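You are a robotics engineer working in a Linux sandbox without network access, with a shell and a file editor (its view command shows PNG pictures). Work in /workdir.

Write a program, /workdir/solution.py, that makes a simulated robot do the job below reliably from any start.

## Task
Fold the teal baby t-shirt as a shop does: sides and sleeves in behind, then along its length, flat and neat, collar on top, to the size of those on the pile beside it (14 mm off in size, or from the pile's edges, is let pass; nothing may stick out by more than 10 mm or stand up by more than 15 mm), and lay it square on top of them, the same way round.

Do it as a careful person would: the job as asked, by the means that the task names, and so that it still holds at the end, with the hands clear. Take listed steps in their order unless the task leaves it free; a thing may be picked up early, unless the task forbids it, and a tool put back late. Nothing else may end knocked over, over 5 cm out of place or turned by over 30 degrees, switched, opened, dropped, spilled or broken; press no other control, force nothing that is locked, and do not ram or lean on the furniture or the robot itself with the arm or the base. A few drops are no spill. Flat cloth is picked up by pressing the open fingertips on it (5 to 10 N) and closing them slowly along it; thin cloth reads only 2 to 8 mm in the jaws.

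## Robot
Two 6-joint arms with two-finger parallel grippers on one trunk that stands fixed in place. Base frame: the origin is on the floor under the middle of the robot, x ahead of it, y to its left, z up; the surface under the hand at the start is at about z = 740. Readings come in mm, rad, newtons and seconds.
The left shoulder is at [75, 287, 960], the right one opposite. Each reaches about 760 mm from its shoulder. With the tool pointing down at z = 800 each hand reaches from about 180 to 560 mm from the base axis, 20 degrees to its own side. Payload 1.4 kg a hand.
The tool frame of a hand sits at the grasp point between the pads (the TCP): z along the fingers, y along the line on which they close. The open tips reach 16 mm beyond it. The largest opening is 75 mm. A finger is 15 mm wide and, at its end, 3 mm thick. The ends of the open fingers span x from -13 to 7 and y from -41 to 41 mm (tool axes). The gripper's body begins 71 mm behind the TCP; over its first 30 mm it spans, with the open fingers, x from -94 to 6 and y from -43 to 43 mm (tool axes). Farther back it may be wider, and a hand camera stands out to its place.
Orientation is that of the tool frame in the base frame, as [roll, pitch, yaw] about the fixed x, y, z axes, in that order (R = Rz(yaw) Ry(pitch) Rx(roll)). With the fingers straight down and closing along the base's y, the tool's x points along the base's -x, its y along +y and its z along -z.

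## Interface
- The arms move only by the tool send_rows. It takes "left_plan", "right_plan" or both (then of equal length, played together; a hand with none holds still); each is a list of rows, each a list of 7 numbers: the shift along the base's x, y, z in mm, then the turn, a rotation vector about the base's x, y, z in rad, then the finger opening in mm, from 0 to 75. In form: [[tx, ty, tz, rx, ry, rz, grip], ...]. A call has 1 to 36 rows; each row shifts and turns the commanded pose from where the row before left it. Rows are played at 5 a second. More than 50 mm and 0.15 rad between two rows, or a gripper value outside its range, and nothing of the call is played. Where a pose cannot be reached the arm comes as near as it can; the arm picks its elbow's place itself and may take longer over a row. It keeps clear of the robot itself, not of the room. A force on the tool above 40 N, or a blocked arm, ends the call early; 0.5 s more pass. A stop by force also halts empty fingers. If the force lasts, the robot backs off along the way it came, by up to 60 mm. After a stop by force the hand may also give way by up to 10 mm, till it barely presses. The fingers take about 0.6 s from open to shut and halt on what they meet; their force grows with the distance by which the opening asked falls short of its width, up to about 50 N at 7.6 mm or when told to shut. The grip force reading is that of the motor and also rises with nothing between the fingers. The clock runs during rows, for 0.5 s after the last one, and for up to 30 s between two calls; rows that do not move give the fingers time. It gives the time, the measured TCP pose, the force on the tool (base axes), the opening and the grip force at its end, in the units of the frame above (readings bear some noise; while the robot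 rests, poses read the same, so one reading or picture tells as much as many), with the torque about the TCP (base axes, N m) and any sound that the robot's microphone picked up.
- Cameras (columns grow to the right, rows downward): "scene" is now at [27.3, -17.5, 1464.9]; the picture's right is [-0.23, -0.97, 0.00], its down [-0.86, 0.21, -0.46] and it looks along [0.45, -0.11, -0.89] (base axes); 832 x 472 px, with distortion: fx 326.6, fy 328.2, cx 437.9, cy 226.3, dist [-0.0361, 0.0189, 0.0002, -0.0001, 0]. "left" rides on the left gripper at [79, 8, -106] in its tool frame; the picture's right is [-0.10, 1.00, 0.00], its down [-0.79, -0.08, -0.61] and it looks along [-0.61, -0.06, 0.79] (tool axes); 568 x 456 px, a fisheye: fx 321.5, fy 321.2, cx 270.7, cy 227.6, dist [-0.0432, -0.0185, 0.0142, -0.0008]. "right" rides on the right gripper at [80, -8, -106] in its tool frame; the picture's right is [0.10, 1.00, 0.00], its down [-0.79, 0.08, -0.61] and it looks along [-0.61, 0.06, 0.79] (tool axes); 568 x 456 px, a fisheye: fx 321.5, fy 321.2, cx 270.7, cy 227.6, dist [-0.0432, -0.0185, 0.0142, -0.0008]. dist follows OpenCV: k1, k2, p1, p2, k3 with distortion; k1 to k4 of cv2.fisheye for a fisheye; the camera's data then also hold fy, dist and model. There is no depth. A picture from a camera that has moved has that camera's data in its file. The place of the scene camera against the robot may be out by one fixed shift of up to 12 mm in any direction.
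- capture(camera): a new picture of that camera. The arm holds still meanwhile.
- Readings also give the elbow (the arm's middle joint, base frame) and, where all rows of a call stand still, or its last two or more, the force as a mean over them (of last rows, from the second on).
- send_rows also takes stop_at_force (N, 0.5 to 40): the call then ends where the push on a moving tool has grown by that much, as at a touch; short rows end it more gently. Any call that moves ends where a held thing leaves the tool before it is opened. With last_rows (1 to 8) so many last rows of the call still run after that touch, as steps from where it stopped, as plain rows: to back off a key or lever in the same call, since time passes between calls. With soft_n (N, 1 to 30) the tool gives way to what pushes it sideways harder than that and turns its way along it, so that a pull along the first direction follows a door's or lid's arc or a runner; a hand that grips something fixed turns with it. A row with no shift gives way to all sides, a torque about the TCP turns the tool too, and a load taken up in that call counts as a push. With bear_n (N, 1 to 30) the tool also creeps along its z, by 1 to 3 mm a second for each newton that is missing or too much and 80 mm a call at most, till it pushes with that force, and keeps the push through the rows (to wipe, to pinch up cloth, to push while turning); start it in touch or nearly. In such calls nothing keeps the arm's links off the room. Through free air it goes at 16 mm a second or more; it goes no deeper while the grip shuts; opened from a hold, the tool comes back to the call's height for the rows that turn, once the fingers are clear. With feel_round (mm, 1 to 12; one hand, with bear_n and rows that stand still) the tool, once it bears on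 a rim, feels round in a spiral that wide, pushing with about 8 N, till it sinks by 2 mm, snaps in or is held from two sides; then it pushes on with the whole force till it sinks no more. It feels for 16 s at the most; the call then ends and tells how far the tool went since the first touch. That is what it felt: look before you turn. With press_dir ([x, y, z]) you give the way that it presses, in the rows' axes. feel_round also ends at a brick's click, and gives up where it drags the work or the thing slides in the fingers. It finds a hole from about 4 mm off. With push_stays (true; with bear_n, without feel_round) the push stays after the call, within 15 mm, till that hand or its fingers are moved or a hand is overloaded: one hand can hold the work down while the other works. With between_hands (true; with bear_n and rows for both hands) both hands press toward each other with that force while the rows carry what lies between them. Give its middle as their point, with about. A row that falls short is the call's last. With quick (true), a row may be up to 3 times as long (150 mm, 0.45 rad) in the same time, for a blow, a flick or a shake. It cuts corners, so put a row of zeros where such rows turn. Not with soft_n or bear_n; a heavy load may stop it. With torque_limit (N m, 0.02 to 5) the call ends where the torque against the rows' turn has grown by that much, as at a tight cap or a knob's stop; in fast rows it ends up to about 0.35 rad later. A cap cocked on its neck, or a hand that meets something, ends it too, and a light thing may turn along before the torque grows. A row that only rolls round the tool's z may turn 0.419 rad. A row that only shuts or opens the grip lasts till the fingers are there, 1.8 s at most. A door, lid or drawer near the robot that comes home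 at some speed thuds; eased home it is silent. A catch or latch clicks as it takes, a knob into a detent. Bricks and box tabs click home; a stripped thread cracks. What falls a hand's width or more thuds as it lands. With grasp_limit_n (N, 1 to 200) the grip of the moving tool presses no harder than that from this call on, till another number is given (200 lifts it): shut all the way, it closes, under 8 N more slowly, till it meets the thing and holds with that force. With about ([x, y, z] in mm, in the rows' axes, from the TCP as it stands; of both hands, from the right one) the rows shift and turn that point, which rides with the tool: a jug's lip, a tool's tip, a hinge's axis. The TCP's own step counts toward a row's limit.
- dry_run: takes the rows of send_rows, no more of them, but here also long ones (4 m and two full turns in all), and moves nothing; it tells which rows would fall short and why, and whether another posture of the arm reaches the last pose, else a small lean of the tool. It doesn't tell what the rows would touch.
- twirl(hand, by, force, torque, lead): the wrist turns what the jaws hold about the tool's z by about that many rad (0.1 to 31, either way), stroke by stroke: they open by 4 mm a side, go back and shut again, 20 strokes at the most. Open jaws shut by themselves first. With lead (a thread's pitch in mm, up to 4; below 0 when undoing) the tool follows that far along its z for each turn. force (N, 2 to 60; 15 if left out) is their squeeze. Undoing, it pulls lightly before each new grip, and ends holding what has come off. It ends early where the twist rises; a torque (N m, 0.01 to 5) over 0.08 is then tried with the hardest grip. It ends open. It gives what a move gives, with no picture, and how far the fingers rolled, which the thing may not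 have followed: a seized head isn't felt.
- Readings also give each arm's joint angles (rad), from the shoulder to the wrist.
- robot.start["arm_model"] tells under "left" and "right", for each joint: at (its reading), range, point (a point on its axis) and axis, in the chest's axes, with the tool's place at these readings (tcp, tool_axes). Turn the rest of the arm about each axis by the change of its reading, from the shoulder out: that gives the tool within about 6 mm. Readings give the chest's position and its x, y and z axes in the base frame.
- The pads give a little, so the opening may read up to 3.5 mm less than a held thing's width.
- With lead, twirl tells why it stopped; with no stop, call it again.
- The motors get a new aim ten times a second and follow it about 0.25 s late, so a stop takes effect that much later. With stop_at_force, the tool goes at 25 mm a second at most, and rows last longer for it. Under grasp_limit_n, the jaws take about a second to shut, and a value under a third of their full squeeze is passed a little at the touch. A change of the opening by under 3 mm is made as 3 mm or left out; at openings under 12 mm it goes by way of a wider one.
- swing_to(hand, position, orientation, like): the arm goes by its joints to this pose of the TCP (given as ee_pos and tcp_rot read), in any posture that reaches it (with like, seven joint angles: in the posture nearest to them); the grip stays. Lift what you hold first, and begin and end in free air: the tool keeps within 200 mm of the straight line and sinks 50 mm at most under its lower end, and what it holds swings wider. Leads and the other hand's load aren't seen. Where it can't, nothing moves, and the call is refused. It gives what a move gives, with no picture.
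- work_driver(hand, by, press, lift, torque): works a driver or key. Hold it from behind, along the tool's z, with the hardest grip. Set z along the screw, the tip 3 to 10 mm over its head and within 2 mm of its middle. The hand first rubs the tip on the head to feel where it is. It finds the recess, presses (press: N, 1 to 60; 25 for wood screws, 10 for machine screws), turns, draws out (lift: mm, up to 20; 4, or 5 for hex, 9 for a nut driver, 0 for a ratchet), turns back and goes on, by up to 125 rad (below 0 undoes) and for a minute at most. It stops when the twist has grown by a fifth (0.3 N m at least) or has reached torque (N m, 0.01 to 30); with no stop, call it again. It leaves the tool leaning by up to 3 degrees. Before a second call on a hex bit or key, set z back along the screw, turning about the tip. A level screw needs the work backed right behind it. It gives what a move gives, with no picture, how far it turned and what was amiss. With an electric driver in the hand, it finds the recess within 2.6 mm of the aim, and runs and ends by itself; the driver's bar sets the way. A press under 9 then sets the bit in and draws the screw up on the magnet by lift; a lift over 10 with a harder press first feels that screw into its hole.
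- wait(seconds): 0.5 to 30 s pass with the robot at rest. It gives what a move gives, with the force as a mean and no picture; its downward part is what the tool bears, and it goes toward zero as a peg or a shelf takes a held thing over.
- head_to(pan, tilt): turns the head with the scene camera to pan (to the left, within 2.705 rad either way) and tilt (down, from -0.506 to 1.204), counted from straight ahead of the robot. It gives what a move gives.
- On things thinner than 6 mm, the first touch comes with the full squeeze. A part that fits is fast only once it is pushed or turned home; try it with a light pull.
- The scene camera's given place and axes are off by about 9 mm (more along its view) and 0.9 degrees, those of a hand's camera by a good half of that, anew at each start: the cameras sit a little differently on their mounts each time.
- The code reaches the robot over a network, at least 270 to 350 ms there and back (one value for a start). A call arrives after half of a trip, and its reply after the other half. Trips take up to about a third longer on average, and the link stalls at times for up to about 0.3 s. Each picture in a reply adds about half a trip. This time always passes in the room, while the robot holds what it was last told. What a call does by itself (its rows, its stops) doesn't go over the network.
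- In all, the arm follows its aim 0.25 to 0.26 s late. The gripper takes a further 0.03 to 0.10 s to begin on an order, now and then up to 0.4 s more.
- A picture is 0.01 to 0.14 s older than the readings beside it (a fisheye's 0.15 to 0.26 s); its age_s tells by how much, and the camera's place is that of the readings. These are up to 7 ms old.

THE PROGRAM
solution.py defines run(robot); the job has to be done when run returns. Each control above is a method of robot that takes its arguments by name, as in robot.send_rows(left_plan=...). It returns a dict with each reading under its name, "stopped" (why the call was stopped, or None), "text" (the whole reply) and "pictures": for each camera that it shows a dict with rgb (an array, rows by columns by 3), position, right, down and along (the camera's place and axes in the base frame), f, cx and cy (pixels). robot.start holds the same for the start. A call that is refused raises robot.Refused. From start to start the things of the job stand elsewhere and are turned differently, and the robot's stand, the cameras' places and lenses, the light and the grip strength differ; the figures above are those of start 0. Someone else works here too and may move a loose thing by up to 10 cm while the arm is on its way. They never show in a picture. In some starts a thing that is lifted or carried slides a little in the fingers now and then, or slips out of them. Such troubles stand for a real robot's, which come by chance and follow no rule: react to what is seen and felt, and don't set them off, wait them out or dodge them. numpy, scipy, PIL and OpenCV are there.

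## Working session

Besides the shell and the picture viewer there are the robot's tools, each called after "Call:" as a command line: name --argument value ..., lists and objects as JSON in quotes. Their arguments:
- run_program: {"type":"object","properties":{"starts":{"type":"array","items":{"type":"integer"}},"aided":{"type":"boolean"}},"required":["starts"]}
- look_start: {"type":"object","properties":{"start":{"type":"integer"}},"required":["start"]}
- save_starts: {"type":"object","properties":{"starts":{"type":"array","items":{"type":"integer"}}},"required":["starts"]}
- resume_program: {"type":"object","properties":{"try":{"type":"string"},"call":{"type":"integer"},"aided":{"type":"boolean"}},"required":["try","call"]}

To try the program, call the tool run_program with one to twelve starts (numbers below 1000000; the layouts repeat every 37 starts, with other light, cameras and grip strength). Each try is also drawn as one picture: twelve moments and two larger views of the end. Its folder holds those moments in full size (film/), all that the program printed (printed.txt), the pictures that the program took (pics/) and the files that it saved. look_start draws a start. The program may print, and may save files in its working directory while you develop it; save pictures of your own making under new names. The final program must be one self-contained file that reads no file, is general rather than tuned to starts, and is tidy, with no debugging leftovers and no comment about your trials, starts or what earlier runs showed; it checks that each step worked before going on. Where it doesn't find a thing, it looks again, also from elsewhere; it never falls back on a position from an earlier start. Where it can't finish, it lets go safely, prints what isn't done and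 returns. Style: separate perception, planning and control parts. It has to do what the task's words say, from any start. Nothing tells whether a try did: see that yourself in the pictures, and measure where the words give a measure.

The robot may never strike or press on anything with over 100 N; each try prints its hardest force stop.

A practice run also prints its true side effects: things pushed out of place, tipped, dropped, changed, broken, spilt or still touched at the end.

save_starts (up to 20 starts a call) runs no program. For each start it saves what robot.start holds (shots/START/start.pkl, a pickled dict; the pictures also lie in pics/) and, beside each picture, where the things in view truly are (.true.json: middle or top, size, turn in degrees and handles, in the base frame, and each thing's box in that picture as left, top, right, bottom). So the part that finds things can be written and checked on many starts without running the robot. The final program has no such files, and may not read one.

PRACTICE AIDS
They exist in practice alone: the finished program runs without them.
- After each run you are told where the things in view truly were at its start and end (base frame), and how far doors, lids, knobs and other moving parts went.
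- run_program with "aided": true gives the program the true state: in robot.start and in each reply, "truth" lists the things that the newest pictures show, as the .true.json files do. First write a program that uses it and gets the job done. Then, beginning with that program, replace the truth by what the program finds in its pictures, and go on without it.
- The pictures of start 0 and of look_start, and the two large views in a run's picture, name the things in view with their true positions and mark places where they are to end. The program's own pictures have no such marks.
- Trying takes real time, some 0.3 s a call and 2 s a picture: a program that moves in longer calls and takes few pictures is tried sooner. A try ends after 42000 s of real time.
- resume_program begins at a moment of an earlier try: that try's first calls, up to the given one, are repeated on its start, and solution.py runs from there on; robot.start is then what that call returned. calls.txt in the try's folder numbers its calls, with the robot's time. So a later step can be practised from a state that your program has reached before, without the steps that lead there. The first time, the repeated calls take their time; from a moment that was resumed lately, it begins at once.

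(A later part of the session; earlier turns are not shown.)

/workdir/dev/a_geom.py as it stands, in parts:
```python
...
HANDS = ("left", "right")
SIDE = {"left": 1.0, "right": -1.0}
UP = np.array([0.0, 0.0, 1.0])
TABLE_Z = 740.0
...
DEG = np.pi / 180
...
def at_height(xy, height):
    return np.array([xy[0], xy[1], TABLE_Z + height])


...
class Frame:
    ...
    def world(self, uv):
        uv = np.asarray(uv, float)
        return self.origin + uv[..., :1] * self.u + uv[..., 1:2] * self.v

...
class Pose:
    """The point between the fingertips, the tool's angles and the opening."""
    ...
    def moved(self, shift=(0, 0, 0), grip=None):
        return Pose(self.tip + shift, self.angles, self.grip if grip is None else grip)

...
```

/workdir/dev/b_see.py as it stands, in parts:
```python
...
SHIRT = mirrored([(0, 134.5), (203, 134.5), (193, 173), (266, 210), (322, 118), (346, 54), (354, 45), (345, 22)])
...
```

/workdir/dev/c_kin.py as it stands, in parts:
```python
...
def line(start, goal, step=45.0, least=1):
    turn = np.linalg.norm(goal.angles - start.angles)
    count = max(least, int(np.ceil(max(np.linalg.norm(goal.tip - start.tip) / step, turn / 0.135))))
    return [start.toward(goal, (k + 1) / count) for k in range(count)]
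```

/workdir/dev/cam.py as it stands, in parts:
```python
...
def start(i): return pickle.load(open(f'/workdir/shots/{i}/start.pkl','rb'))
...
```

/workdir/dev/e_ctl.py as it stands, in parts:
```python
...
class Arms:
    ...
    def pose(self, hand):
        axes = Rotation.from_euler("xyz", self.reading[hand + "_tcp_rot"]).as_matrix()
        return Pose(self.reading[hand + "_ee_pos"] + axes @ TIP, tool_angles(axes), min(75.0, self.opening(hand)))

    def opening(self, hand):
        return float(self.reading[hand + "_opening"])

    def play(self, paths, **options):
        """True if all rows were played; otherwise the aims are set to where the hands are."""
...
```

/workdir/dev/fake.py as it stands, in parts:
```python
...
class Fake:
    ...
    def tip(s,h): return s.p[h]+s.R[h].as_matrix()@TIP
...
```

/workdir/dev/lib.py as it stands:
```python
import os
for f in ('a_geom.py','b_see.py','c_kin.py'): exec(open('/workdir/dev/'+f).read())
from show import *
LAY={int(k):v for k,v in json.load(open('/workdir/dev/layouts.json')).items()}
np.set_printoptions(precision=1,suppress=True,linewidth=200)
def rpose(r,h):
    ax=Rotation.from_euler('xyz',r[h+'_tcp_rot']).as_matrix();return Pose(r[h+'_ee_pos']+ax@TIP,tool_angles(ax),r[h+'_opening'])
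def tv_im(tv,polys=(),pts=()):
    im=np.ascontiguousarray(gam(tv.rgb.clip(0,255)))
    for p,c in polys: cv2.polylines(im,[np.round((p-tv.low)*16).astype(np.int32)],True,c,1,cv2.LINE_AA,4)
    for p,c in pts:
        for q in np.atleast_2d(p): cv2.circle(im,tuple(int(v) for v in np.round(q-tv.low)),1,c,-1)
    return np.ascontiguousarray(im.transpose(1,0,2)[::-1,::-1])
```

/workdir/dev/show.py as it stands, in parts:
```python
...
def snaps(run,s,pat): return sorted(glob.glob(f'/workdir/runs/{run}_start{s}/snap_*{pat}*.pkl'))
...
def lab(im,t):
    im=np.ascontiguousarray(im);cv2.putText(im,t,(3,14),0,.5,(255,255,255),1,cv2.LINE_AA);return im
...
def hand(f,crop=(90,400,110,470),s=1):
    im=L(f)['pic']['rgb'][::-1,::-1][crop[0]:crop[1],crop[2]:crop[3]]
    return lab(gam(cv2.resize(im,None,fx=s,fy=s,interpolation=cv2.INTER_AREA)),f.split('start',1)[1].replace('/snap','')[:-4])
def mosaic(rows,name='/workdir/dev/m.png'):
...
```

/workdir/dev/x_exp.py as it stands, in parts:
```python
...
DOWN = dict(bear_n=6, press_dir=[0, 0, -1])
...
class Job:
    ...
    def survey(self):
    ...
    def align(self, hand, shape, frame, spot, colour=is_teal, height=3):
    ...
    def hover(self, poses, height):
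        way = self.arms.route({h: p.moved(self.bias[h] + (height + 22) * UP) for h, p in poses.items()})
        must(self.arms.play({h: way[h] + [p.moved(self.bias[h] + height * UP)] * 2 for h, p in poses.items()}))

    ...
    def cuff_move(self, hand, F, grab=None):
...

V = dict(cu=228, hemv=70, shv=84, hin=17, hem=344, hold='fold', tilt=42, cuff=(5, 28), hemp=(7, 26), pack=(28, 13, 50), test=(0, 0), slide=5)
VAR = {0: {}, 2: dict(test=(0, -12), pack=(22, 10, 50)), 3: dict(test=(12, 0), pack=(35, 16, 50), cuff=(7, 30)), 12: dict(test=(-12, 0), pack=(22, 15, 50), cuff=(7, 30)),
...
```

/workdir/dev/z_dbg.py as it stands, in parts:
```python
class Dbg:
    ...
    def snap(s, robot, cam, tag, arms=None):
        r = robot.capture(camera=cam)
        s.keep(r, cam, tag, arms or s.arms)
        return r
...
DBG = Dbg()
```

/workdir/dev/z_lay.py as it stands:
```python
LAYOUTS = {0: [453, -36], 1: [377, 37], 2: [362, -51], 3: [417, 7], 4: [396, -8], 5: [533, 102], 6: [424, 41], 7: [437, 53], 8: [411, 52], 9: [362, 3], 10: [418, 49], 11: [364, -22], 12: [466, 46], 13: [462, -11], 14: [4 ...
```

View /workdir/dev/m.png

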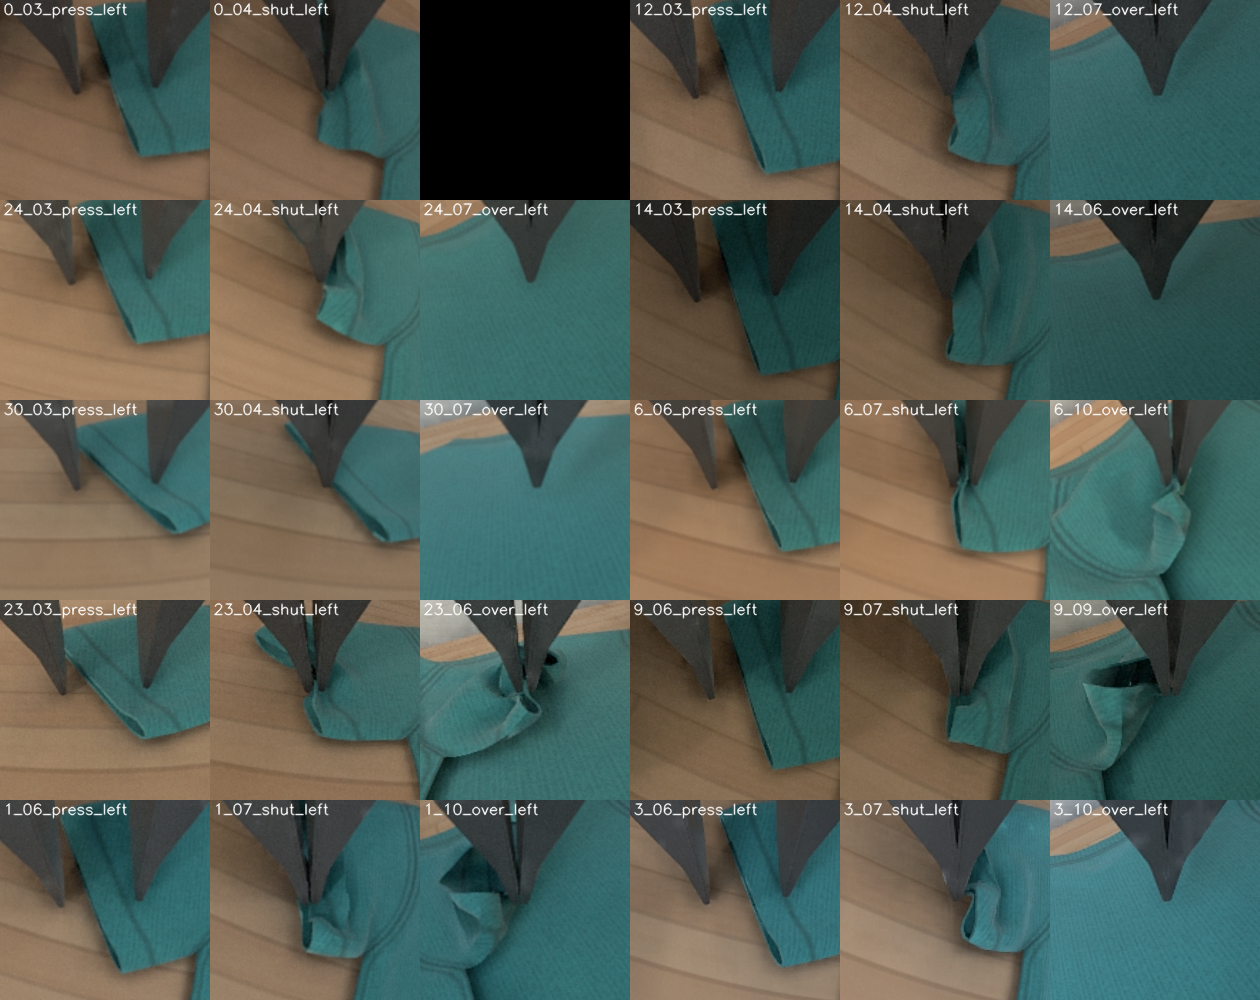

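```bash
cd /workdir/dev; cp x_exp.py old_exp9.py
python3 - <<'E'
s=open('x_exp.py').read()
a=s.index('V = dict(cu=228')
s=s[:a]+'''V = dict(cu=228, hemv=70, shv=84, hin=17, hem=344, hold='fold', tilt=42, cuff=(2, 6), hemp=(7, 26), pack=(28, 13, 50), test=(0, 0), slide=5)
TRY = [(0, 5, 1), (4, 5, 0), (8, 5, 1), (0, -7, .5), (0, 5, 0), (4, 5, 1), (8, 5, 0), (4, -7, .5)]


def trials(job, robot, n0):
    arms, F = job.arms, job.F
    base = {h: job.cuff_move(h, F)[1] for h in HANDS}
    for n in range(5):
        first, closing, var = {}, {}, {}
        for i, h in enumerate(HANDS):
            tilt, gap, share = var[h] = TRY[(n0 + n + 3 * i) % 8]
            g, t = base[h], tilt * DEG
            edge = F.world([228, SIDE[h] * 190.7])
            outer = at_height(edge, 0) - g.inward * gap
            closing[h] = [Pose(outer + g.inward * (grip / 2 + (32 - grip) * share) + UP * grip / 2 * np.sin(t), [g.yaw, g.lean, g.sense * t], grip) for grip in (32, 27, 22, 17, 12, 6, 0)]
            first[h] = closing[h][0]
        if n == 0:
            job.hover(first, 23)
        else:
            arms.play({h: [first[h].moved(job.bias[h] + 23 * UP)] * 3 for h in HANDS})
        for h in HANDS:
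            job.align(h, SHIRT, F, F.world([228, SIDE[h] * 190.7]))
        arms.play({h: [first[h].moved(job.bias[h] + z * UP) for z in (21, 14, 9)] for h in HANDS})
        for h in HANDS:
            p = arms.aim[h]
            arms.play({h: line(p, p.moved([0, 0, -24]), 2)}, stop_at_force=4 + 2 * (n0 % 2))
            arms.aim[h] = arms.aim[h]
        shift = {h: first[h].moved(job.bias[h]).tip - first[h].tip for h in HANDS}
        for h in HANDS:
            shift[h][2] = arms.aim[h].tip[2] - first[h].tip[2]
        ok = arms.play({h: [c[0].moved(shift[h])] * 3 + [p.moved(shift[h]) for p in c[1:]] + [c[-1].moved(shift[h] + 0.3 * base[h].inward)] for h, c in closing.items()}, **DOWN)
        for h in HANDS:
            job.bias[h][2] = arms.pose(h).tip[2] - TABLE_Z
            if ok:
                arms.aim[h].tip[2] = arms.pose(h).tip[2] - 4.5
        shut = {h: arms.opening(h) for h in HANDS}
        low = {h: closing[h][-1].moved(job.bias[h]) for h in HANDS}
        arms.play({h: [low[h].moved(base[h].inward * a + UP * b) for a, b in ((0, 15), (8, 30), (20, 48), (20, 49))] for h in HANDS})
        for h in HANDS:
            DBG.snap(robot, h, 'lift%d' % n)
            DBG.p('TRIAL', n, h, *var[h], round(base[h].lean / DEG), ok, shut[h], arms.opening(h))
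        paths = {}
        for h in HANDS:
            out = -base[h].inward * (14 * (1 if var[h][2] else 0) + 4 * (var[h][1] < 0))
            q = Pose(low[h].tip + out, low[h].angles * [1, 1, 0] + [0, 0, base[h].sense * 12 * DEG], 0)
            o = -base[h].inward
            paths[h] = [low[h].moved(UP * 28), q.moved(UP * 8), q.moved(UP * 7 + o, 12), q.moved(UP * 7 + o * 4, 24), q.moved(UP * 10 + o * 14, 24), q.moved(UP * 24 + o * 18, 24), q.moved(UP * 45 + o * 10, 32)]
        if not arms.play(paths):
            arms.play({h: p[2:] for h, p in paths.items()})


def run(robot):
    t = {x['name']: x for x in robot.start['truth']}
    c = np.array(t['teal baby t-shirt']['centre'][:2])
    me = min(LAYOUTS, key=lambda i: np.linalg.norm(c - LAYOUTS[i]))
    job = Job(robot)
    try:
        job.survey()
        trials(job, robot, [0, 2, 3, 12, 24, 6, 23, 11, 1, 14, 30, 17].index(me))
    except Exception as e:
        import traceback
        DBG.p(traceback.format_exc()); print('failed', repr(e))
'''
open('x_pin.py','w').write(s)
E
./mk.sh a_geom.py b_see.py c_kin.py e_ctl.py z_dbg.py z_lay.py x_pin.py; (python3 fake.py 23 & python3 fake.py 6; wait) 2>&1 | tail; grep -E "TRIAL|cuff|Error|File" /tmp/fk/6/log.txt | head -20
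```

```text
built
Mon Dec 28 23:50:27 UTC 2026
failed IndexError('list index out of range')
6 t 44 cpu 4 worst (-11, 'rFurn', 21, 5) box [-408. -338.] [-34. -94.]
failed IndexError('list index out of range')
23 t 81 cpu 5 worst (-67, 'rReach', 56, 2) box [-124. -796.] [ 249. -454.]
cuff left spare 8.1 [21. -6. -6.] [-18.  12.  14.]
cuff right spare 7.4 [-21.  28.   6.] [ 17.  24. -10.]
TRIAL 0 left 4 5 1 -6 True 3.5 3.5
TRIAL 0 right 0 5 1 28 True 3.5 3.5
TRIAL 1 left 8 5 0 -6 True 0.0 3.5
TRIAL 1 right 4 5 0 28 True 0.0 3.5
  File "/workdir/solution.py", line 903, in run
  File "/workdir/solution.py", line 866, in trials
  File "/workdir/solution.py", line 623, in align
IndexError: list index out of range
```

Call:
run_program --starts '[0,2,3,12,24,6,23,11,1,14,30,17]' --aided true

```text
start 0: the program ran to its end; ended at 90 s after 59 calls; force stops 0; side effects: none; picture: runs/010_start0/film.png
truly, at the start (base frame, mm): teal baby t-shirt middle [453.0, -36.0, 742.0], its own corners (two of the hem, then the upper outer ends) [[268.0, -168.0, 742.0], [273.0, 101.0, 745.0], [544.0, 171.0, 743.0], [537.0, -247.0, 743.0]], the middle of its top edge [613.0, -39.0, 742.0], 100% lying open; larder left door middle [398.0, -525.0, 998.0], turned to 0.0 degrees (shut 0.0, open 98.0); folded yellow baby t-shirt middle [490.0, 307.0, 770.0], turned -97.0 degrees; folded white baby t-shirt middle [487.0, 304.0, 750.0], turned -100.0 degrees
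truly, at the end (base frame, mm): teal baby t-shirt middle [437.0, -12.0, 745.0], its own corners (two of the hem, then the upper outer ends) [[293.0, -165.0, 742.0], [259.0, 101.0, 742.0], [510.0, 196.0, 750.0], [491.0, -209.0, 743.0]], the middle of its top edge [572.0, -10.0, 744.0], 90% lying open; folded yellow baby t-shirt middle [490.0, 307.0, 770.0], turned -97.0 degrees; folded white baby t-shirt middle [487.0, 304.0, 750.0], turned -100.0 degrees; larder left door middle [398.0, -525.0, 998.0], turned to 0.0 degrees (shut 0.0, open 98.0)
truly, parts that move: larder left door turns from 0 (shut) to 98 (open) degrees: 0 at the start, 0 to 0 on the way, 0 at the end

start 2: the program ran to its end; ended at 101 s after 61 calls; force stops 0; side effects: baby tee is still touched; picture: runs/010_start2/film.png
truly, at the start (base frame, mm): teal baby t-shirt middle [362.0, -51.0, 742.0], its own corners (two of the hem, then the upper outer ends) [[184.0, -192.0, 742.0], [175.0, 77.0, 745.0], [442.0, 161.0, 743.0], [456.0, -257.0, 743.0]], the middle of its top edge [522.0, -45.0, 742.0], 100% lying open; folded yellow baby t-shirt middle [388.0, 292.0, 770.0], turned -68.0 degrees; folded white baby t-shirt middle [383.0, 299.0, 750.0], turned -71.0 degrees; larder left door middle [298.0, -525.0, 998.0], turned to 0.0 degrees (shut 0.0, open 98.0)
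truly, at the end (base frame, mm): teal baby t-shirt middle [352.0, -111.0, 744.0], its own corners (two of the hem, then the upper outer ends) [[162.0, -217.0, 742.0], [207.0, 49.0, 745.0], [431.0, 78.0, 746.0], [405.0, -310.0, 751.0]], the middle of its top edge [494.0, -124.0, 743.0], 94% lying open; folded yellow baby t-shirt middle [388.0, 292.0, 770.0], turned -68.0 degrees; folded white baby t-shirt middle [383.0, 299.0, 750.0], turned -71.0 degrees; larder left door middle [298.0, -525.0, 998.0], turned to 0.0 degrees (shut 0.0, open 98.0)
truly, parts that move: larder left door turns from 0 (shut) to 98 (open) degrees: 0 at the start, 0 to 0 on the way, 0 at the end

start 3: the program ran to its end; ended at 93 s after 60 calls; force stops 0; side effects: none; picture: runs/010_start3/film.png
truly, at the start (base frame, mm): teal baby t-shirt middle [417.0, 7.0, 742.0], its own corners (two of the hem, then the upper outer ends) [[229.0, -121.0, 742.0], [240.0, 148.0, 745.0], [512.0, 212.0, 743.0], [496.0, -206.0, 743.0]], the middle of its top edge [577.0, 0.0, 742.0], 100% lying open; folded yellow baby t-shirt middle [378.0, 339.0, 770.0], turned -94.0 degrees; folded white baby t-shirt middle [374.0, 338.0, 750.0], turned -96.0 degrees; larder left door middle [348.0, -475.0, 998.0], turned to 0.0 degrees (shut 0.0, open 98.0)
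truly, at the end (base frame, mm): teal baby t-shirt middle [404.0, 2.0, 744.0], its own corners (two of the hem, then the upper outer ends) [[227.0, -119.0, 742.0], [247.0, 149.0, 742.0], [488.0, 197.0, 746.0], [466.0, -198.0, 747.0]], the middle of its top edge [544.0, -8.0, 742.0], 93% lying open; folded yellow baby t-shirt middle [378.0, 339.0, 770.0], turned -94.0 degrees; folded white baby t-shirt middle [374.0, 338.0, 750.0], turned -96.0 degrees; larder left door middle [348.0, -475.0, 998.0], turned to -0.0 degrees (shut 0.0, open 98.0); rice box middle [409.0, -568.0, 575.0], turned -94.0 degrees
truly, parts that move: larder left door turns from 0 (shut) to 98 (open) degrees: 0 at the start, 0 to 0 on the way, -0 at the end

start 12: the program ran to its end; ended at 96 s after 61 calls; force stops 0; side effects: none; picture: runs/010_start12/film.png
truly, at the start (base frame, mm): teal baby t-shirt middle [466.0, 46.0, 742.0], its own corners (two of the hem, then the upper outer ends) [[294.0, -102.0, 742.0], [274.0, 167.0, 745.0], [537.0, 261.0, 743.0], [569.0, -156.0, 743.0]], the middle of its top edge [626.0, 58.0, 742.0], 100% lying open; folded yellow baby t-shirt middle [349.0, 367.0, 770.0], turned -68.0 degrees; folded white baby t-shirt middle [345.0, 374.0, 750.0], turned -70.0 degrees; larder left door middle [348.0, -425.0, 998.0], turned to 0.0 degrees (shut 0.0, open 98.0)
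truly, at the end (base frame, mm): teal baby t-shirt middle [444.0, 70.0, 745.0], its own corners (two of the hem, then the upper outer ends) [[299.0, -87.0, 742.0], [261.0, 180.0, 742.0], [493.0, 279.0, 748.0], [534.0, -124.0, 747.0]], the middle of its top edge [583.0, 89.0, 742.0], 93% lying open; folded yellow baby t-shirt middle [349.0, 367.0, 770.0], turned -68.0 degrees; folded white baby t-shirt middle [345.0, 374.0, 750.0], turned -70.0 degrees; larder left door middle [348.0, -425.0, 998.0], turned to 0.0 degrees (shut 0.0, open 98.0)
truly, parts that move: larder left door turns from 0 (shut) to 98 (open) degrees: 0 at the start, 0 to 0 on the way, 0 at the end

start 24: the program ran to its end; ended at 90 s after 61 calls; force stops 0; side effects: none; picture: runs/010_start24/film.png
truly, at the start (base frame, mm): teal baby t-shirt middle [488.0, 102.0, 742.0], its own corners (two of the hem, then the upper outer ends) [[295.0, -18.0, 742.0], [317.0, 250.0, 745.0], [592.0, 303.0, 743.0], [559.0, -114.0, 743.0]], the middle of its top edge [648.0, 89.0, 742.0], 100% lying open; larder left door middle [448.0, -375.0, 998.0], turned to 0.0 degrees (shut 0.0, open 98.0); folded yellow baby t-shirt middle [457.0, 469.0, 770.0], turned -84.0 degrees; folded white baby t-shirt middle [455.0, 475.0, 750.0], turned -86.0 degrees
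truly, at the end (base frame, mm): teal baby t-shirt middle [492.0, 141.0, 744.0], its own corners (two of the hem, then the upper outer ends) [[332.0, -7.0, 742.0], [308.0, 261.0, 742.0], [558.0, 350.0, 745.0], [571.0, -57.0, 744.0]], the middle of its top edge [639.0, 149.0, 742.0], 98% lying open; folded yellow baby t-shirt middle [457.0, 469.0, 770.0], turned -84.0 degrees; folded white baby t-shirt middle [455.0, 475.0, 750.0], turned -86.0 degrees; larder left door middle [448.0, -375.0, 998.0], turned to 0.0 degrees (shut 0.0, open 98.0)
truly, parts that move: larder left door turns from 0 (shut) to 98 (open) degrees: 0 at the start, 0 to 0 on the way, 0 at the end

start 6: the program ran to its end; ended at 93 s after 58 calls; force stops 0; side effects: none; picture: runs/010_start6/film.png
truly, at the start (base frame, mm): teal baby t-shirt middle [424.0, 41.0, 742.0], its own corners (two of the hem, then the upper outer ends) [[240.0, -92.0, 742.0], [243.0, 178.0, 745.0], [514.0, 249.0, 743.0], [509.0, -169.0, 743.0]], the middle of its top edge [584.0, 39.0, 742.0], 100% lying open; folded yellow baby t-shirt middle [418.0, 396.0, 770.0], turned -58.0 degrees; folded white baby t-shirt middle [412.0, 398.0, 750.0], turned -60.0 degrees; larder left door middle [348.0, -425.0, 998.0], turned to 0.0 degrees (shut 0.0, open 98.0)
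truly, at the end (base frame, mm): teal baby t-shirt middle [405.0, 35.0, 745.0], its own corners (two of the hem, then the upper outer ends) [[236.0, -91.0, 742.0], [247.0, 178.0, 745.0], [460.0, 233.0, 743.0], [474.0, -164.0, 742.0]], the middle of its top edge [545.0, 33.0, 742.0], 90% lying open; folded yellow baby t-shirt middle [418.0, 396.0, 770.0], turned -58.0 degrees; folded white baby t-shirt middle [412.0, 398.0, 750.0], turned -60.0 degrees; larder left door middle [348.0, -425.0, 998.0], turned to 0.0 degrees (shut 0.0, open 98.0)
truly, parts that move: larder left door turns from 0 (shut) to 98 (open) degrees: 0 at the start, 0 to 0 on the way, 0 at the end

start 23: the program ran to its end; ended at 87 s after 58 calls; force stops 0; side effects: none; picture: runs/010_start23/film.png
truly, at the start (base frame, mm): teal baby t-shirt middle [533.0, 48.0, 742.0], its own corners (two of the hem, then the upper outer ends) [[340.0, -72.0, 742.0], [362.0, 197.0, 745.0], [637.0, 249.0, 743.0], [603.0, -168.0, 743.0]], the middle of its top edge [693.0, 35.0, 742.0], 100% lying open; folded yellow baby t-shirt middle [439.0, 404.0, 770.0], turned -100.0 degrees; folded white baby t-shirt middle [436.0, 400.0, 750.0], turned -102.0 degrees; larder left door middle [448.0, -425.0, 998.0], turned to 0.0 degrees (shut 0.0, open 98.0)
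truly, at the end (base frame, mm): teal baby t-shirt middle [511.0, 57.0, 745.0], its own corners (two of the hem, then the upper outer ends) [[349.0, -77.0, 742.0], [349.0, 191.0, 742.0], [587.0, 255.0, 742.0], [563.0, -144.0, 750.0]], the middle of its top edge [647.0, 52.0, 742.0], 90% lying open; folded yellow baby t-shirt middle [439.0, 404.0, 770.0], turned -100.0 degrees; folded white baby t-shirt middle [436.0, 400.0, 750.0], turned -102.0 degrees; larder left door middle [448.0, -425.0, 998.0], turned to 0.0 degrees (shut 0.0, open 98.0)
truly, parts that move: larder left door turns from 0 (shut) to 98 (open) degrees: 0 at the start, 0 to 0 on the way, 0 at the end

start 11: the program ran to its end; ended at 9 s after 4 calls; force stops 0; side effects: larder ldoor is still touched; picture: runs/010_start11/film.png
truly, at the start (base frame, mm): teal baby t-shirt middle [364.0, -22.0, 742.0], its own corners (two of the hem, then the upper outer ends) [[175.0, -148.0, 742.0], [188.0, 121.0, 745.0], [461.0, 182.0, 743.0], [441.0, -235.0, 743.0]], the middle of its top edge [524.0, -30.0, 742.0], 100% lying open; folded yellow baby t-shirt middle [304.0, 364.0, 770.0], turned -104.0 degrees; folded white baby t-shirt middle [301.0, 360.0, 750.0], turned -107.0 degrees; larder left door middle [298.0, -475.0, 998.0], turned to 0.0 degrees (shut 0.0, open 98.0)
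truly, at the end (base frame, mm): teal baby t-shirt middle [364.0, -22.0, 742.0], its own corners (two of the hem, then the upper outer ends) [[175.0, -148.0, 742.0], [188.0, 121.0, 745.0], [461.0, 182.0, 743.0], [441.0, -235.0, 743.0]], the middle of its top edge [524.0, -30.0, 742.0], 100% lying open; folded yellow baby t-shirt middle [304.0, 364.0, 770.0], turned -104.0 degrees; folded white baby t-shirt middle [301.0, 360.0, 750.0], turned -107.0 degrees; larder left door middle [298.0, -475.0, 998.0], turned to 0.0 degrees (shut 0.0, open 98.0); rice box middle [359.0, -568.0, 575.0], turned -94.0 degrees
truly, parts that move: larder left door turns from 0 (shut) to 98 (open) degrees: 0 at the start, 0 to 0 on the way, 0 at the end
failed Trouble('stopped')

start 1: the program ran to its end; ended at 93 s after 58 calls; force stops 0; side effects: none; picture: runs/010_start1/film.png
truly, at the start (base frame, mm): teal baby t-shirt middle [377.0, 37.0, 742.0], its own corners (two of the hem, then the upper outer ends) [[196.0, -100.0, 742.0], [193.0, 169.0, 745.0], [462.0, 247.0, 743.0], [467.0, -171.0, 743.0]], the middle of its top edge [537.0, 39.0, 742.0], 100% lying open; folded yellow baby t-shirt middle [379.0, 389.0, 770.0], turned -116.0 degrees; folded white baby t-shirt middle [377.0, 391.0, 750.0], turned -118.0 degrees; larder left door middle [348.0, -425.0, 998.0], turned to 0.0 degrees (shut 0.0, open 98.0)
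truly, at the end (base frame, mm): teal baby t-shirt middle [360.0, 107.0, 745.0], its own corners (two of the hem, then the upper outer ends) [[247.0, -69.0, 742.0], [167.0, 187.0, 739.0], [421.0, 295.0, 743.0], [423.0, -73.0, 745.0]], the middle of its top edge [496.0, 131.0, 742.0], 87% lying open; folded white baby t-shirt middle [375.0, 398.0, 750.0], turned -119.0 degrees; folded yellow baby t-shirt middle [371.0, 415.0, 770.0], turned -117.0 degrees; larder left door middle [348.0, -425.0, 998.0], turned to 0.0 degrees (shut 0.0, open 98.0)
truly, parts that move: larder left door turns from 0 (shut) to 98 (open) degrees: 0 at the start, 0 to 0 on the way, 0 at the end

start 14: the program ran to its end; ended at 80 s after 62 calls; force stops 7, the hardest at 80 N; side effects: none; picture: runs/010_start14/film.png
truly, at the start (base frame, mm): teal baby t-shirt middle [460.0, -58.0, 742.0], its own corners (two of the hem, then the upper outer ends) [[295.0, -214.0, 742.0], [263.0, 54.0, 745.0], [521.0, 160.0, 743.0], [572.0, -255.0, 743.0]], the middle of its top edge [619.0, -38.0, 742.0], 100% lying open; folded yellow baby t-shirt middle [468.0, 322.0, 770.0], turned -79.0 degrees; folded white baby t-shirt middle [465.0, 330.0, 750.0], turned -81.0 degrees; larder left door middle [398.0, -525.0, 998.0], turned to 0.0 degrees (shut 0.0, open 98.0)
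truly, at the end (base frame, mm): teal baby t-shirt middle [472.0, -70.0, 743.0], its own corners (two of the hem, then the upper outer ends) [[303.0, -218.0, 742.0], [282.0, 50.0, 744.0], [544.0, 138.0, 747.0], [572.0, -267.0, 744.0]], the middle of its top edge [630.0, -58.0, 742.0], 100% lying open; folded yellow baby t-shirt middle [468.0, 322.0, 770.0], turned -79.0 degrees; folded white baby t-shirt middle [465.0, 330.0, 750.0], turned -81.0 degrees; larder left door middle [398.0, -525.0, 998.0], turned to 0.0 degrees (shut 0.0, open 98.0)
truly, parts that move: larder left door turns from 0 (shut) to 98 (open) degrees: 0 at the start, 0 to 0 on the way, 0 at the end

start 30: the program ran to its end; ended at 87 s after 58 calls; force stops 0; side effects: none; picture: runs/010_start30/film.png
truly, at the start (base frame, mm): teal baby t-shirt middle [522.0, 39.0, 742.0], its own corners (two of the hem, then the upper outer ends) [[330.0, -82.0, 742.0], [350.0, 186.0, 745.0], [624.0, 241.0, 743.0], [594.0, -176.0, 743.0]], the middle of its top edge [682.0, 27.0, 742.0], 100% lying open; folded yellow baby t-shirt middle [549.0, 410.0, 770.0], turned -95.0 degrees; larder left door middle [448.0, -425.0, 998.0], turned to 0.0 degrees (shut 0.0, open 98.0); folded white baby t-shirt middle [546.0, 409.0, 750.0], turned -98.0 degrees
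truly, at the end (base frame, mm): teal baby t-shirt middle [498.0, 18.0, 746.0], its own corners (two of the hem, then the upper outer ends) [[319.0, -86.0, 742.0], [368.0, 179.0, 744.0], [578.0, 210.0, 746.0], [538.0, -192.0, 741.0]], the middle of its top edge [628.0, 2.0, 742.0], 88% lying open; folded yellow baby t-shirt middle [549.0, 410.0, 770.0], turned -95.0 degrees; folded white baby t-shirt middle [546.0, 409.0, 750.0], turned -98.0 degrees; larder left door middle [448.0, -425.0, 998.0], turned to 0.0 degrees (shut 0.0, open 98.0)
truly, parts that move: larder left door turns from 0 (shut) to 98 (open) degrees: 0 at the start, 0 to 0 on the way, 0 at the end

start 17: the program ran to its end; ended at 9 s after 4 calls; force stops 0; side effects: larder ldoor is still touched; picture: runs/010_start17/film.png
truly, at the start (base frame, mm): teal baby t-shirt middle [420.0, -5.0, 742.0], its own corners (two of the hem, then the upper outer ends) [[224.0, -119.0, 742.0], [253.0, 149.0, 745.0], [529.0, 194.0, 743.0], [484.0, -222.0, 743.0]], the middle of its top edge [579.0, -22.0, 742.0], 100% lying open; folded yellow baby t-shirt middle [362.0, 353.0, 770.0], turned -66.0 degrees; folded white baby t-shirt middle [357.0, 360.0, 750.0], turned -68.0 degrees; larder left door middle [348.0, -475.0, 998.0], turned to 0.0 degrees (shut 0.0, open 98.0)
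truly, at the end (base frame, mm): teal baby t-shirt middle [420.0, -5.0, 742.0], its own corners (two of the hem, then the upper outer ends) [[224.0, -119.0, 742.0], [253.0, 149.0, 745.0], [529.0, 194.0, 743.0], [484.0, -222.0, 743.0]], the middle of its top edge [579.0, -22.0, 742.0], 100% lying open; folded yellow baby t-shirt middle [362.0, 353.0, 770.0], turned -66.0 degrees; folded white baby t-shirt middle [357.0, 360.0, 750.0], turned -68.0 degrees; larder left door middle [348.0, -475.0, 998.0], turned to 0.0 degrees (shut 0.0, open 98.0)
truly, parts that move: larder left door turns from 0 (shut) to 98 (open) degrees: 0 at the start, 0 to 0 on the way, 0 at the end
failed Trouble('stopped')
```

```bash
cd /workdir/runs; python3 - <<'E'
import glob,collections
T=collections.defaultdict(list)
for s in (0,2,3,12,24,6,23,1,30):
    for l in open(f'010_start{s}/log.txt'):
        if l.startswith('TRIAL'):
            w=l.split();T[(w[3],w[4],w[5])].append(f'{s}{w[2][0]}{w[1]}:{w[8]}>{w[9]}')
for k in sorted(T): print(k,' '.join(T[k]))
E
for s in 11 17; do grep -v -E "TRUE|offset|File|\^|~" 010_start$s/log.txt | sed -n 2,7p | cut -c1-420; done; echo; grep -v -E "TRUE|offset" 010_start14/log.txt | sed -n 3,18p | cut -c1-250| sed 's/bear_n,press_dir/B/'
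```

```text
('0', '-7', '0.5') 0r0:3.1>3.1 0l3:5.1>2.9 2l2:4.6>4.3 3l1:5.4>3.0 12l0:2.7>2.7 24r4:32.0>0.0 6r3:3.6>3.6 23r2:3.0>3.0 1r0:2.6>2.6 1l3:2.9>2.9 30l1:3.3>3.3
('0', '5', '0') 0r1:2.9>2.6 0l4:3.3>3.1 2r0:4.6>2.6 2l3:4.6>2.3 3l2:3.2>3.2 12l1:2.9>2.9 24l0:4.5>2.9 6r4:4.9>4.9 23r3:4.6>3.0 1r1:2.9>2.7 1l4:3.0>3.0 30l2:2.6>2.6
('0', '5', '1') 0l0:0.0>0.0 2r4:2.3>2.3 3r3:3.2>3.2 12r2:2.9>2.9 24r1:32.0>0.0 24l4:32.3>0.0 6r0:2.7>2.7 6l3:2.9>2.9 23l2:2.0>1.9 1l0:3.0>3.0 30r3:2.9>2.9
('4', '-7', '0.5') 0r4:1.8>1.8 2r3:5.5>3.2 3r2:3.0>3.0 12r1:2.9>2.9 12l4:6.3>3.4 24r0:2.2>2.2 24l3:2.2>2.2 6l2:4.2>4.1 23l1:2.5>2.5 1r4:1.9>1.9 30r2:2.4>2.4
('4', '5', '0') 0l1:5.7>2.9 2l0:0.0>0.0 3r4:6.2>3.5 12r3:3.4>3.4 24r2:1.9>0.0 6r1:3.7>3.6 6l4:2.6>2.6 23r0:3.5>3.5 23l3:6.0>3.5 1l1:3.7>3.7 30r4:3.1>3.1
('4', '5', '1') 0r2:2.4>2.2 2r1:3.2>3.2 2l4:2.3>2.3 3r0:2.7>2.7 3l3:3.5>3.5 12l2:5.5>5.5 24l1:31.7>0.0 6l0:4.2>4.2 23r4:3.8>3.8 1r2:1.9>1.9 30r0:0.0>0.0 30l3:2.6>2.6
('8', '5', '0') 0r3:2.2>2.2 2r2:5.2>3.2 3r1:5.1>2.7 3l4:3.2>3.2 12r0:1.7>1.7 12l3:2.1>1.9 24l2:1.9>1.9 6l1:1.9>1.9 23l0:2.4>2.3 1r3:1.8>1.8 30r1:2.0>2.0 30l4:4.2>3.7
('8', '5', '1') 0l2:3.1>3.1 2l1:2.9>2.6 3l0:0.0>0.0 12r4:3.1>3.1 24r3:3.5>3.5 6r2:1.9>1.9 23r1:3.8>3.8 23l4:3.0>3.0 1l2:3.5>3.5 30l0:2.2>2.2
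lift 4.9 F [165.5 -32.8] -3.4 edges [ 614 -274] pile [293.9 339.5] -15.0
cuff left spare 13.3 [19. -0. -6.] [-21.  14.  13.]
cuff right spare 7.6 [-25.  10.   6.] [ 14.   0. -18.]
   route spare -6 rFurn 10/11
 t8.8 w24 n13 |l tip [412 127 771] err [0.2 5.1 6.9] r[ 0 0 -0] F [-1 0 -2] op 31.9 |r tip [ 384 -224 783] err [-2.4 2.4 18.2] r[-0 -1 -0] F [-9 1 2] op 31.9 stopped in row 12 (right hand): the arm was blocked; the commanded pose is now the measured one
      ['the right forearm leant on something, up to 35 N', 'stops so far: 1', 'stopped in row 12 (right hand): the arm was blocked; the commanded pose is now the measured one']
lift 12.0 F [232.4  -7. ] -6.3 edges [ 672 -277] pile [351.9 328.5] 24.1
cuff left spare 7.8 [15. -9. -6.] [-24.  20.  13.]
cuff right spare 9.7 [-29.  -1.   6.] [ 11.  13. -14.]
   route spare -5 lReach 11/12
 t8.8 w24 n14 |l tip [470 161 800] err [-16.3 25.5 36.8] r[ 0 -1 1] F [ 9 -2 -2] op 32.0 |r tip [ 423 -207 806] err [-20.1  5.5 40.3] r[-3 -0 3] F [ 4 -0 -1] op 32.0 stopped in row 12 (right hand): the arm was blocked (forearm on something outside); the commanded pose is now the measured one
      ['the right forearm leant on something, up to 24 N', 'stops so far: 1', 'stopped in row 12 (right hand): the arm was blocked (forearm on something outside); the commanded pose is now the measured one']

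cuff left spare 8.3 [27. -6. -6.] [-11.  28.   1.]
cuff right spare 8.2 [-15.  -1.   6.] [ 24.  11. -16.]
 t9.9 w22 n14 |l tip [471 121 764] err [1 2.7 0.3] r[ 0 0 -0] F [ 1 -1 2] op 31.9 |r tip [ 512 -242 765] err [-0.2 -1.6 2.3] r[-0 0 0] F [-10 -0  1] op 31.9 
   align left [17.   5.7  0. ] turn 1.5 share 100 scale 95
   align right [20.1  6.7  0. ] turn -3.3 share 100 scale 100
 t12.6 w35 n4 |l tip [488 126 753] err [0.5 2.2 2.4] r[0 0 0] F [-0 -0 2] op 31.9 |r tip [ 533 -236 750] err [ 0.3 -1.9 1.3] r[-0 -0 0] F [-11 -1  0] op 31.9 
 t13.8 w46 n13 stop_at_force |l tip [487 126 751] err [-0.2 2.1 24.6] r[0 0 0] F [ 4 -3 -1] op 31.9 stopped in row 2 (left hand): the force on the tool changed by as much as was asked; the commanded pose now lies on the row's line, as far along as th
      ["stopped in row 2 (left hand): the force on the tool changed by as much as was asked; the commanded pose now lies on the row's line, as far along as the tool got"]
 t15.1 w53 n13 stop_at_force |r tip [ 533 -236 749] err [ 0.4 -2.3 23.6] r[-0 -0 0] F [-2 1 -2] op 31.9 stopped in row 2 (right hand): the force on the tool changed by as much as was asked; the commanded pose now lies on the row's line, as far along 
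      ["stopped in row 2 (right hand): the force on the tool changed by as much as was asked; the commanded pose now lies on the row's line, as far along as the tool got"]
 t17.9 w100 n11 B |l tip [482 131 742] err [ 2.4 -6.7 -7.7] r[-2 -0 1] F [ 7 -1 10] op 0.2 |r tip [ 528 -239 740] err [ 0.5 10.1 -8.7] r[ 2 -0 -1] F [-10  2  8] op 4.4 
 t19.4 w134 n5 |l tip [491 119 789] err [ 1.8 -1.6 -1.5] r[-1 -0 -0] F [-10  3  0] op 0.0 |r tip [ 540 -228 786] err [ 6.8 1.8 -3.3] r[ 1 -2 0] F [-10 -1 -0] op 4.2 
TRIAL 0 left 4 5 0 -6 True 0.2 0.0
TRIAL 0 right 0 5 0 -1 True 4.4 4.2
 t22.8 w184 n9 |l tip [475 147 782] err [-0.3 -0.5 -5 ] r[-0 -0 -0] F [ 5 -1 -2] op 31.7 |r tip [ 528 -259 781] err [ 2.9 -0.2 -4.3] r[-0 -0 0] F [ 8 1 -2] op 32.1 
      ['the right forearm leant on something, up to 18 N']
```

```bash
cd /workdir/dev; cat > t.py <<'E'
from lib import *
import collections,re
T=collections.defaultdict(list)
for s in (0,2,3,12,24,6,23,1,30):
    lines=open(f'../runs/010_start{s}/log.txt').read().split('\n')
    touch={};out=[]
    for l in lines:
        if 'stop_at_force' in l:
            m=re.search(r'\|(\w) tip \[ *(\S+) +(\S+) +(\d+)\]',l);touch[m[1]]=int(m[4])
        if 'bear_n' in l:
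            for m in re.finditer(r'\|(\w) tip \[ *(\S+) +(\S+) +(\d+)\]',l): touch[m[1]]-=int(m[4])
        if l.startswith('TRIAL'):
            w=l.split();out.append(touch[w[2][0]])
            if int(w[1])<3 and float(w[8])<20:
                im=hand(snaps('010',s,f'lift{w[1]}_{w[2]}')[0],(200,400,185,395),.8)
                im[:16]=0;lab(im,f'{s}{w[2][0]}{w[1]} {w[3]},{w[4]},{w[5][-2:]} {w[8]}')
                T[(w[4],w[3],w[5])].append((w[1],im))
    print(s,out)
mosaic([[i for _,i in sorted(T[k],key=lambda t:t[0])][:7] for k in sorted(T)])
E
python3 t.py; grep -h "passed its limit" ../runs/010_start14/log.txt | grep "^ t" | cut -c1-230 | head -3
```

```text
0 [7, 3, 9, 9, 2, 7, 6, 10, 2, 9]
2 [2, 2, 3, 1, 6, 1, 2, 1, 1, 2]
3 [8, 1, 2, 2, 4, 7, 7, 6, 12, 2]
12 [6, 3, 7, 4, 3, 2, 8, 2, 3, 2]
24 [2, 2, 1, 3, 18, 23, 3, 9, 1, -3]
6 [2, 1, 5, 2, 1, 4, 7, 1, 0, 2]
23 [13, 11, 6, 3, 2, 7, 6, 4, 5, 3]
1 [2, 4, 4, 2, 0, 1, 8, 3, 3, 2]
30 [12, 15, 7, 9, 6, 5, 7, 2, 5, 5]
 t32.5 w298 n11 bear_n,press_dir |l tip [493 89 745] err [-6.2 3 -5 ] r[ 0 2 -0] F [-0 1 3] op 1.7 |r tip [ 556 -239 749] err [ 8.4 -2.7 0.2] r[ 0 -2 0] F [ 9 0 -2] op 3.0 stopped in row 10 (right hand): the force on the tool pass
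 t33.6 w326 n5 |l tip [494 87 748] err [-14.1 18.4 -45.2] r[ 0 1 -0] F [ 8 -2 -1] op 1.7 |r tip [ 551 -237 745] err [ -1.6 -20.2 -53.7] r[ 1 -1 0] F [-3 -0 -3] op 3.0 stopped in row 2 (right hand): the force on the tool passed its
 t35.8 w367 n9 |l tip [496 87 759] err [ 8.1 -20.9 -30.9] r[ 4 2 -0] F [ 2 -0 1] op 1.7 |r tip [ 553 -236 751] err [ 12  23.3 -43.5] r[-7 0 0] F [ 9 1 -2] op 3.0 stopped in row 2 (right hand): the force on the tool passed its limi
```

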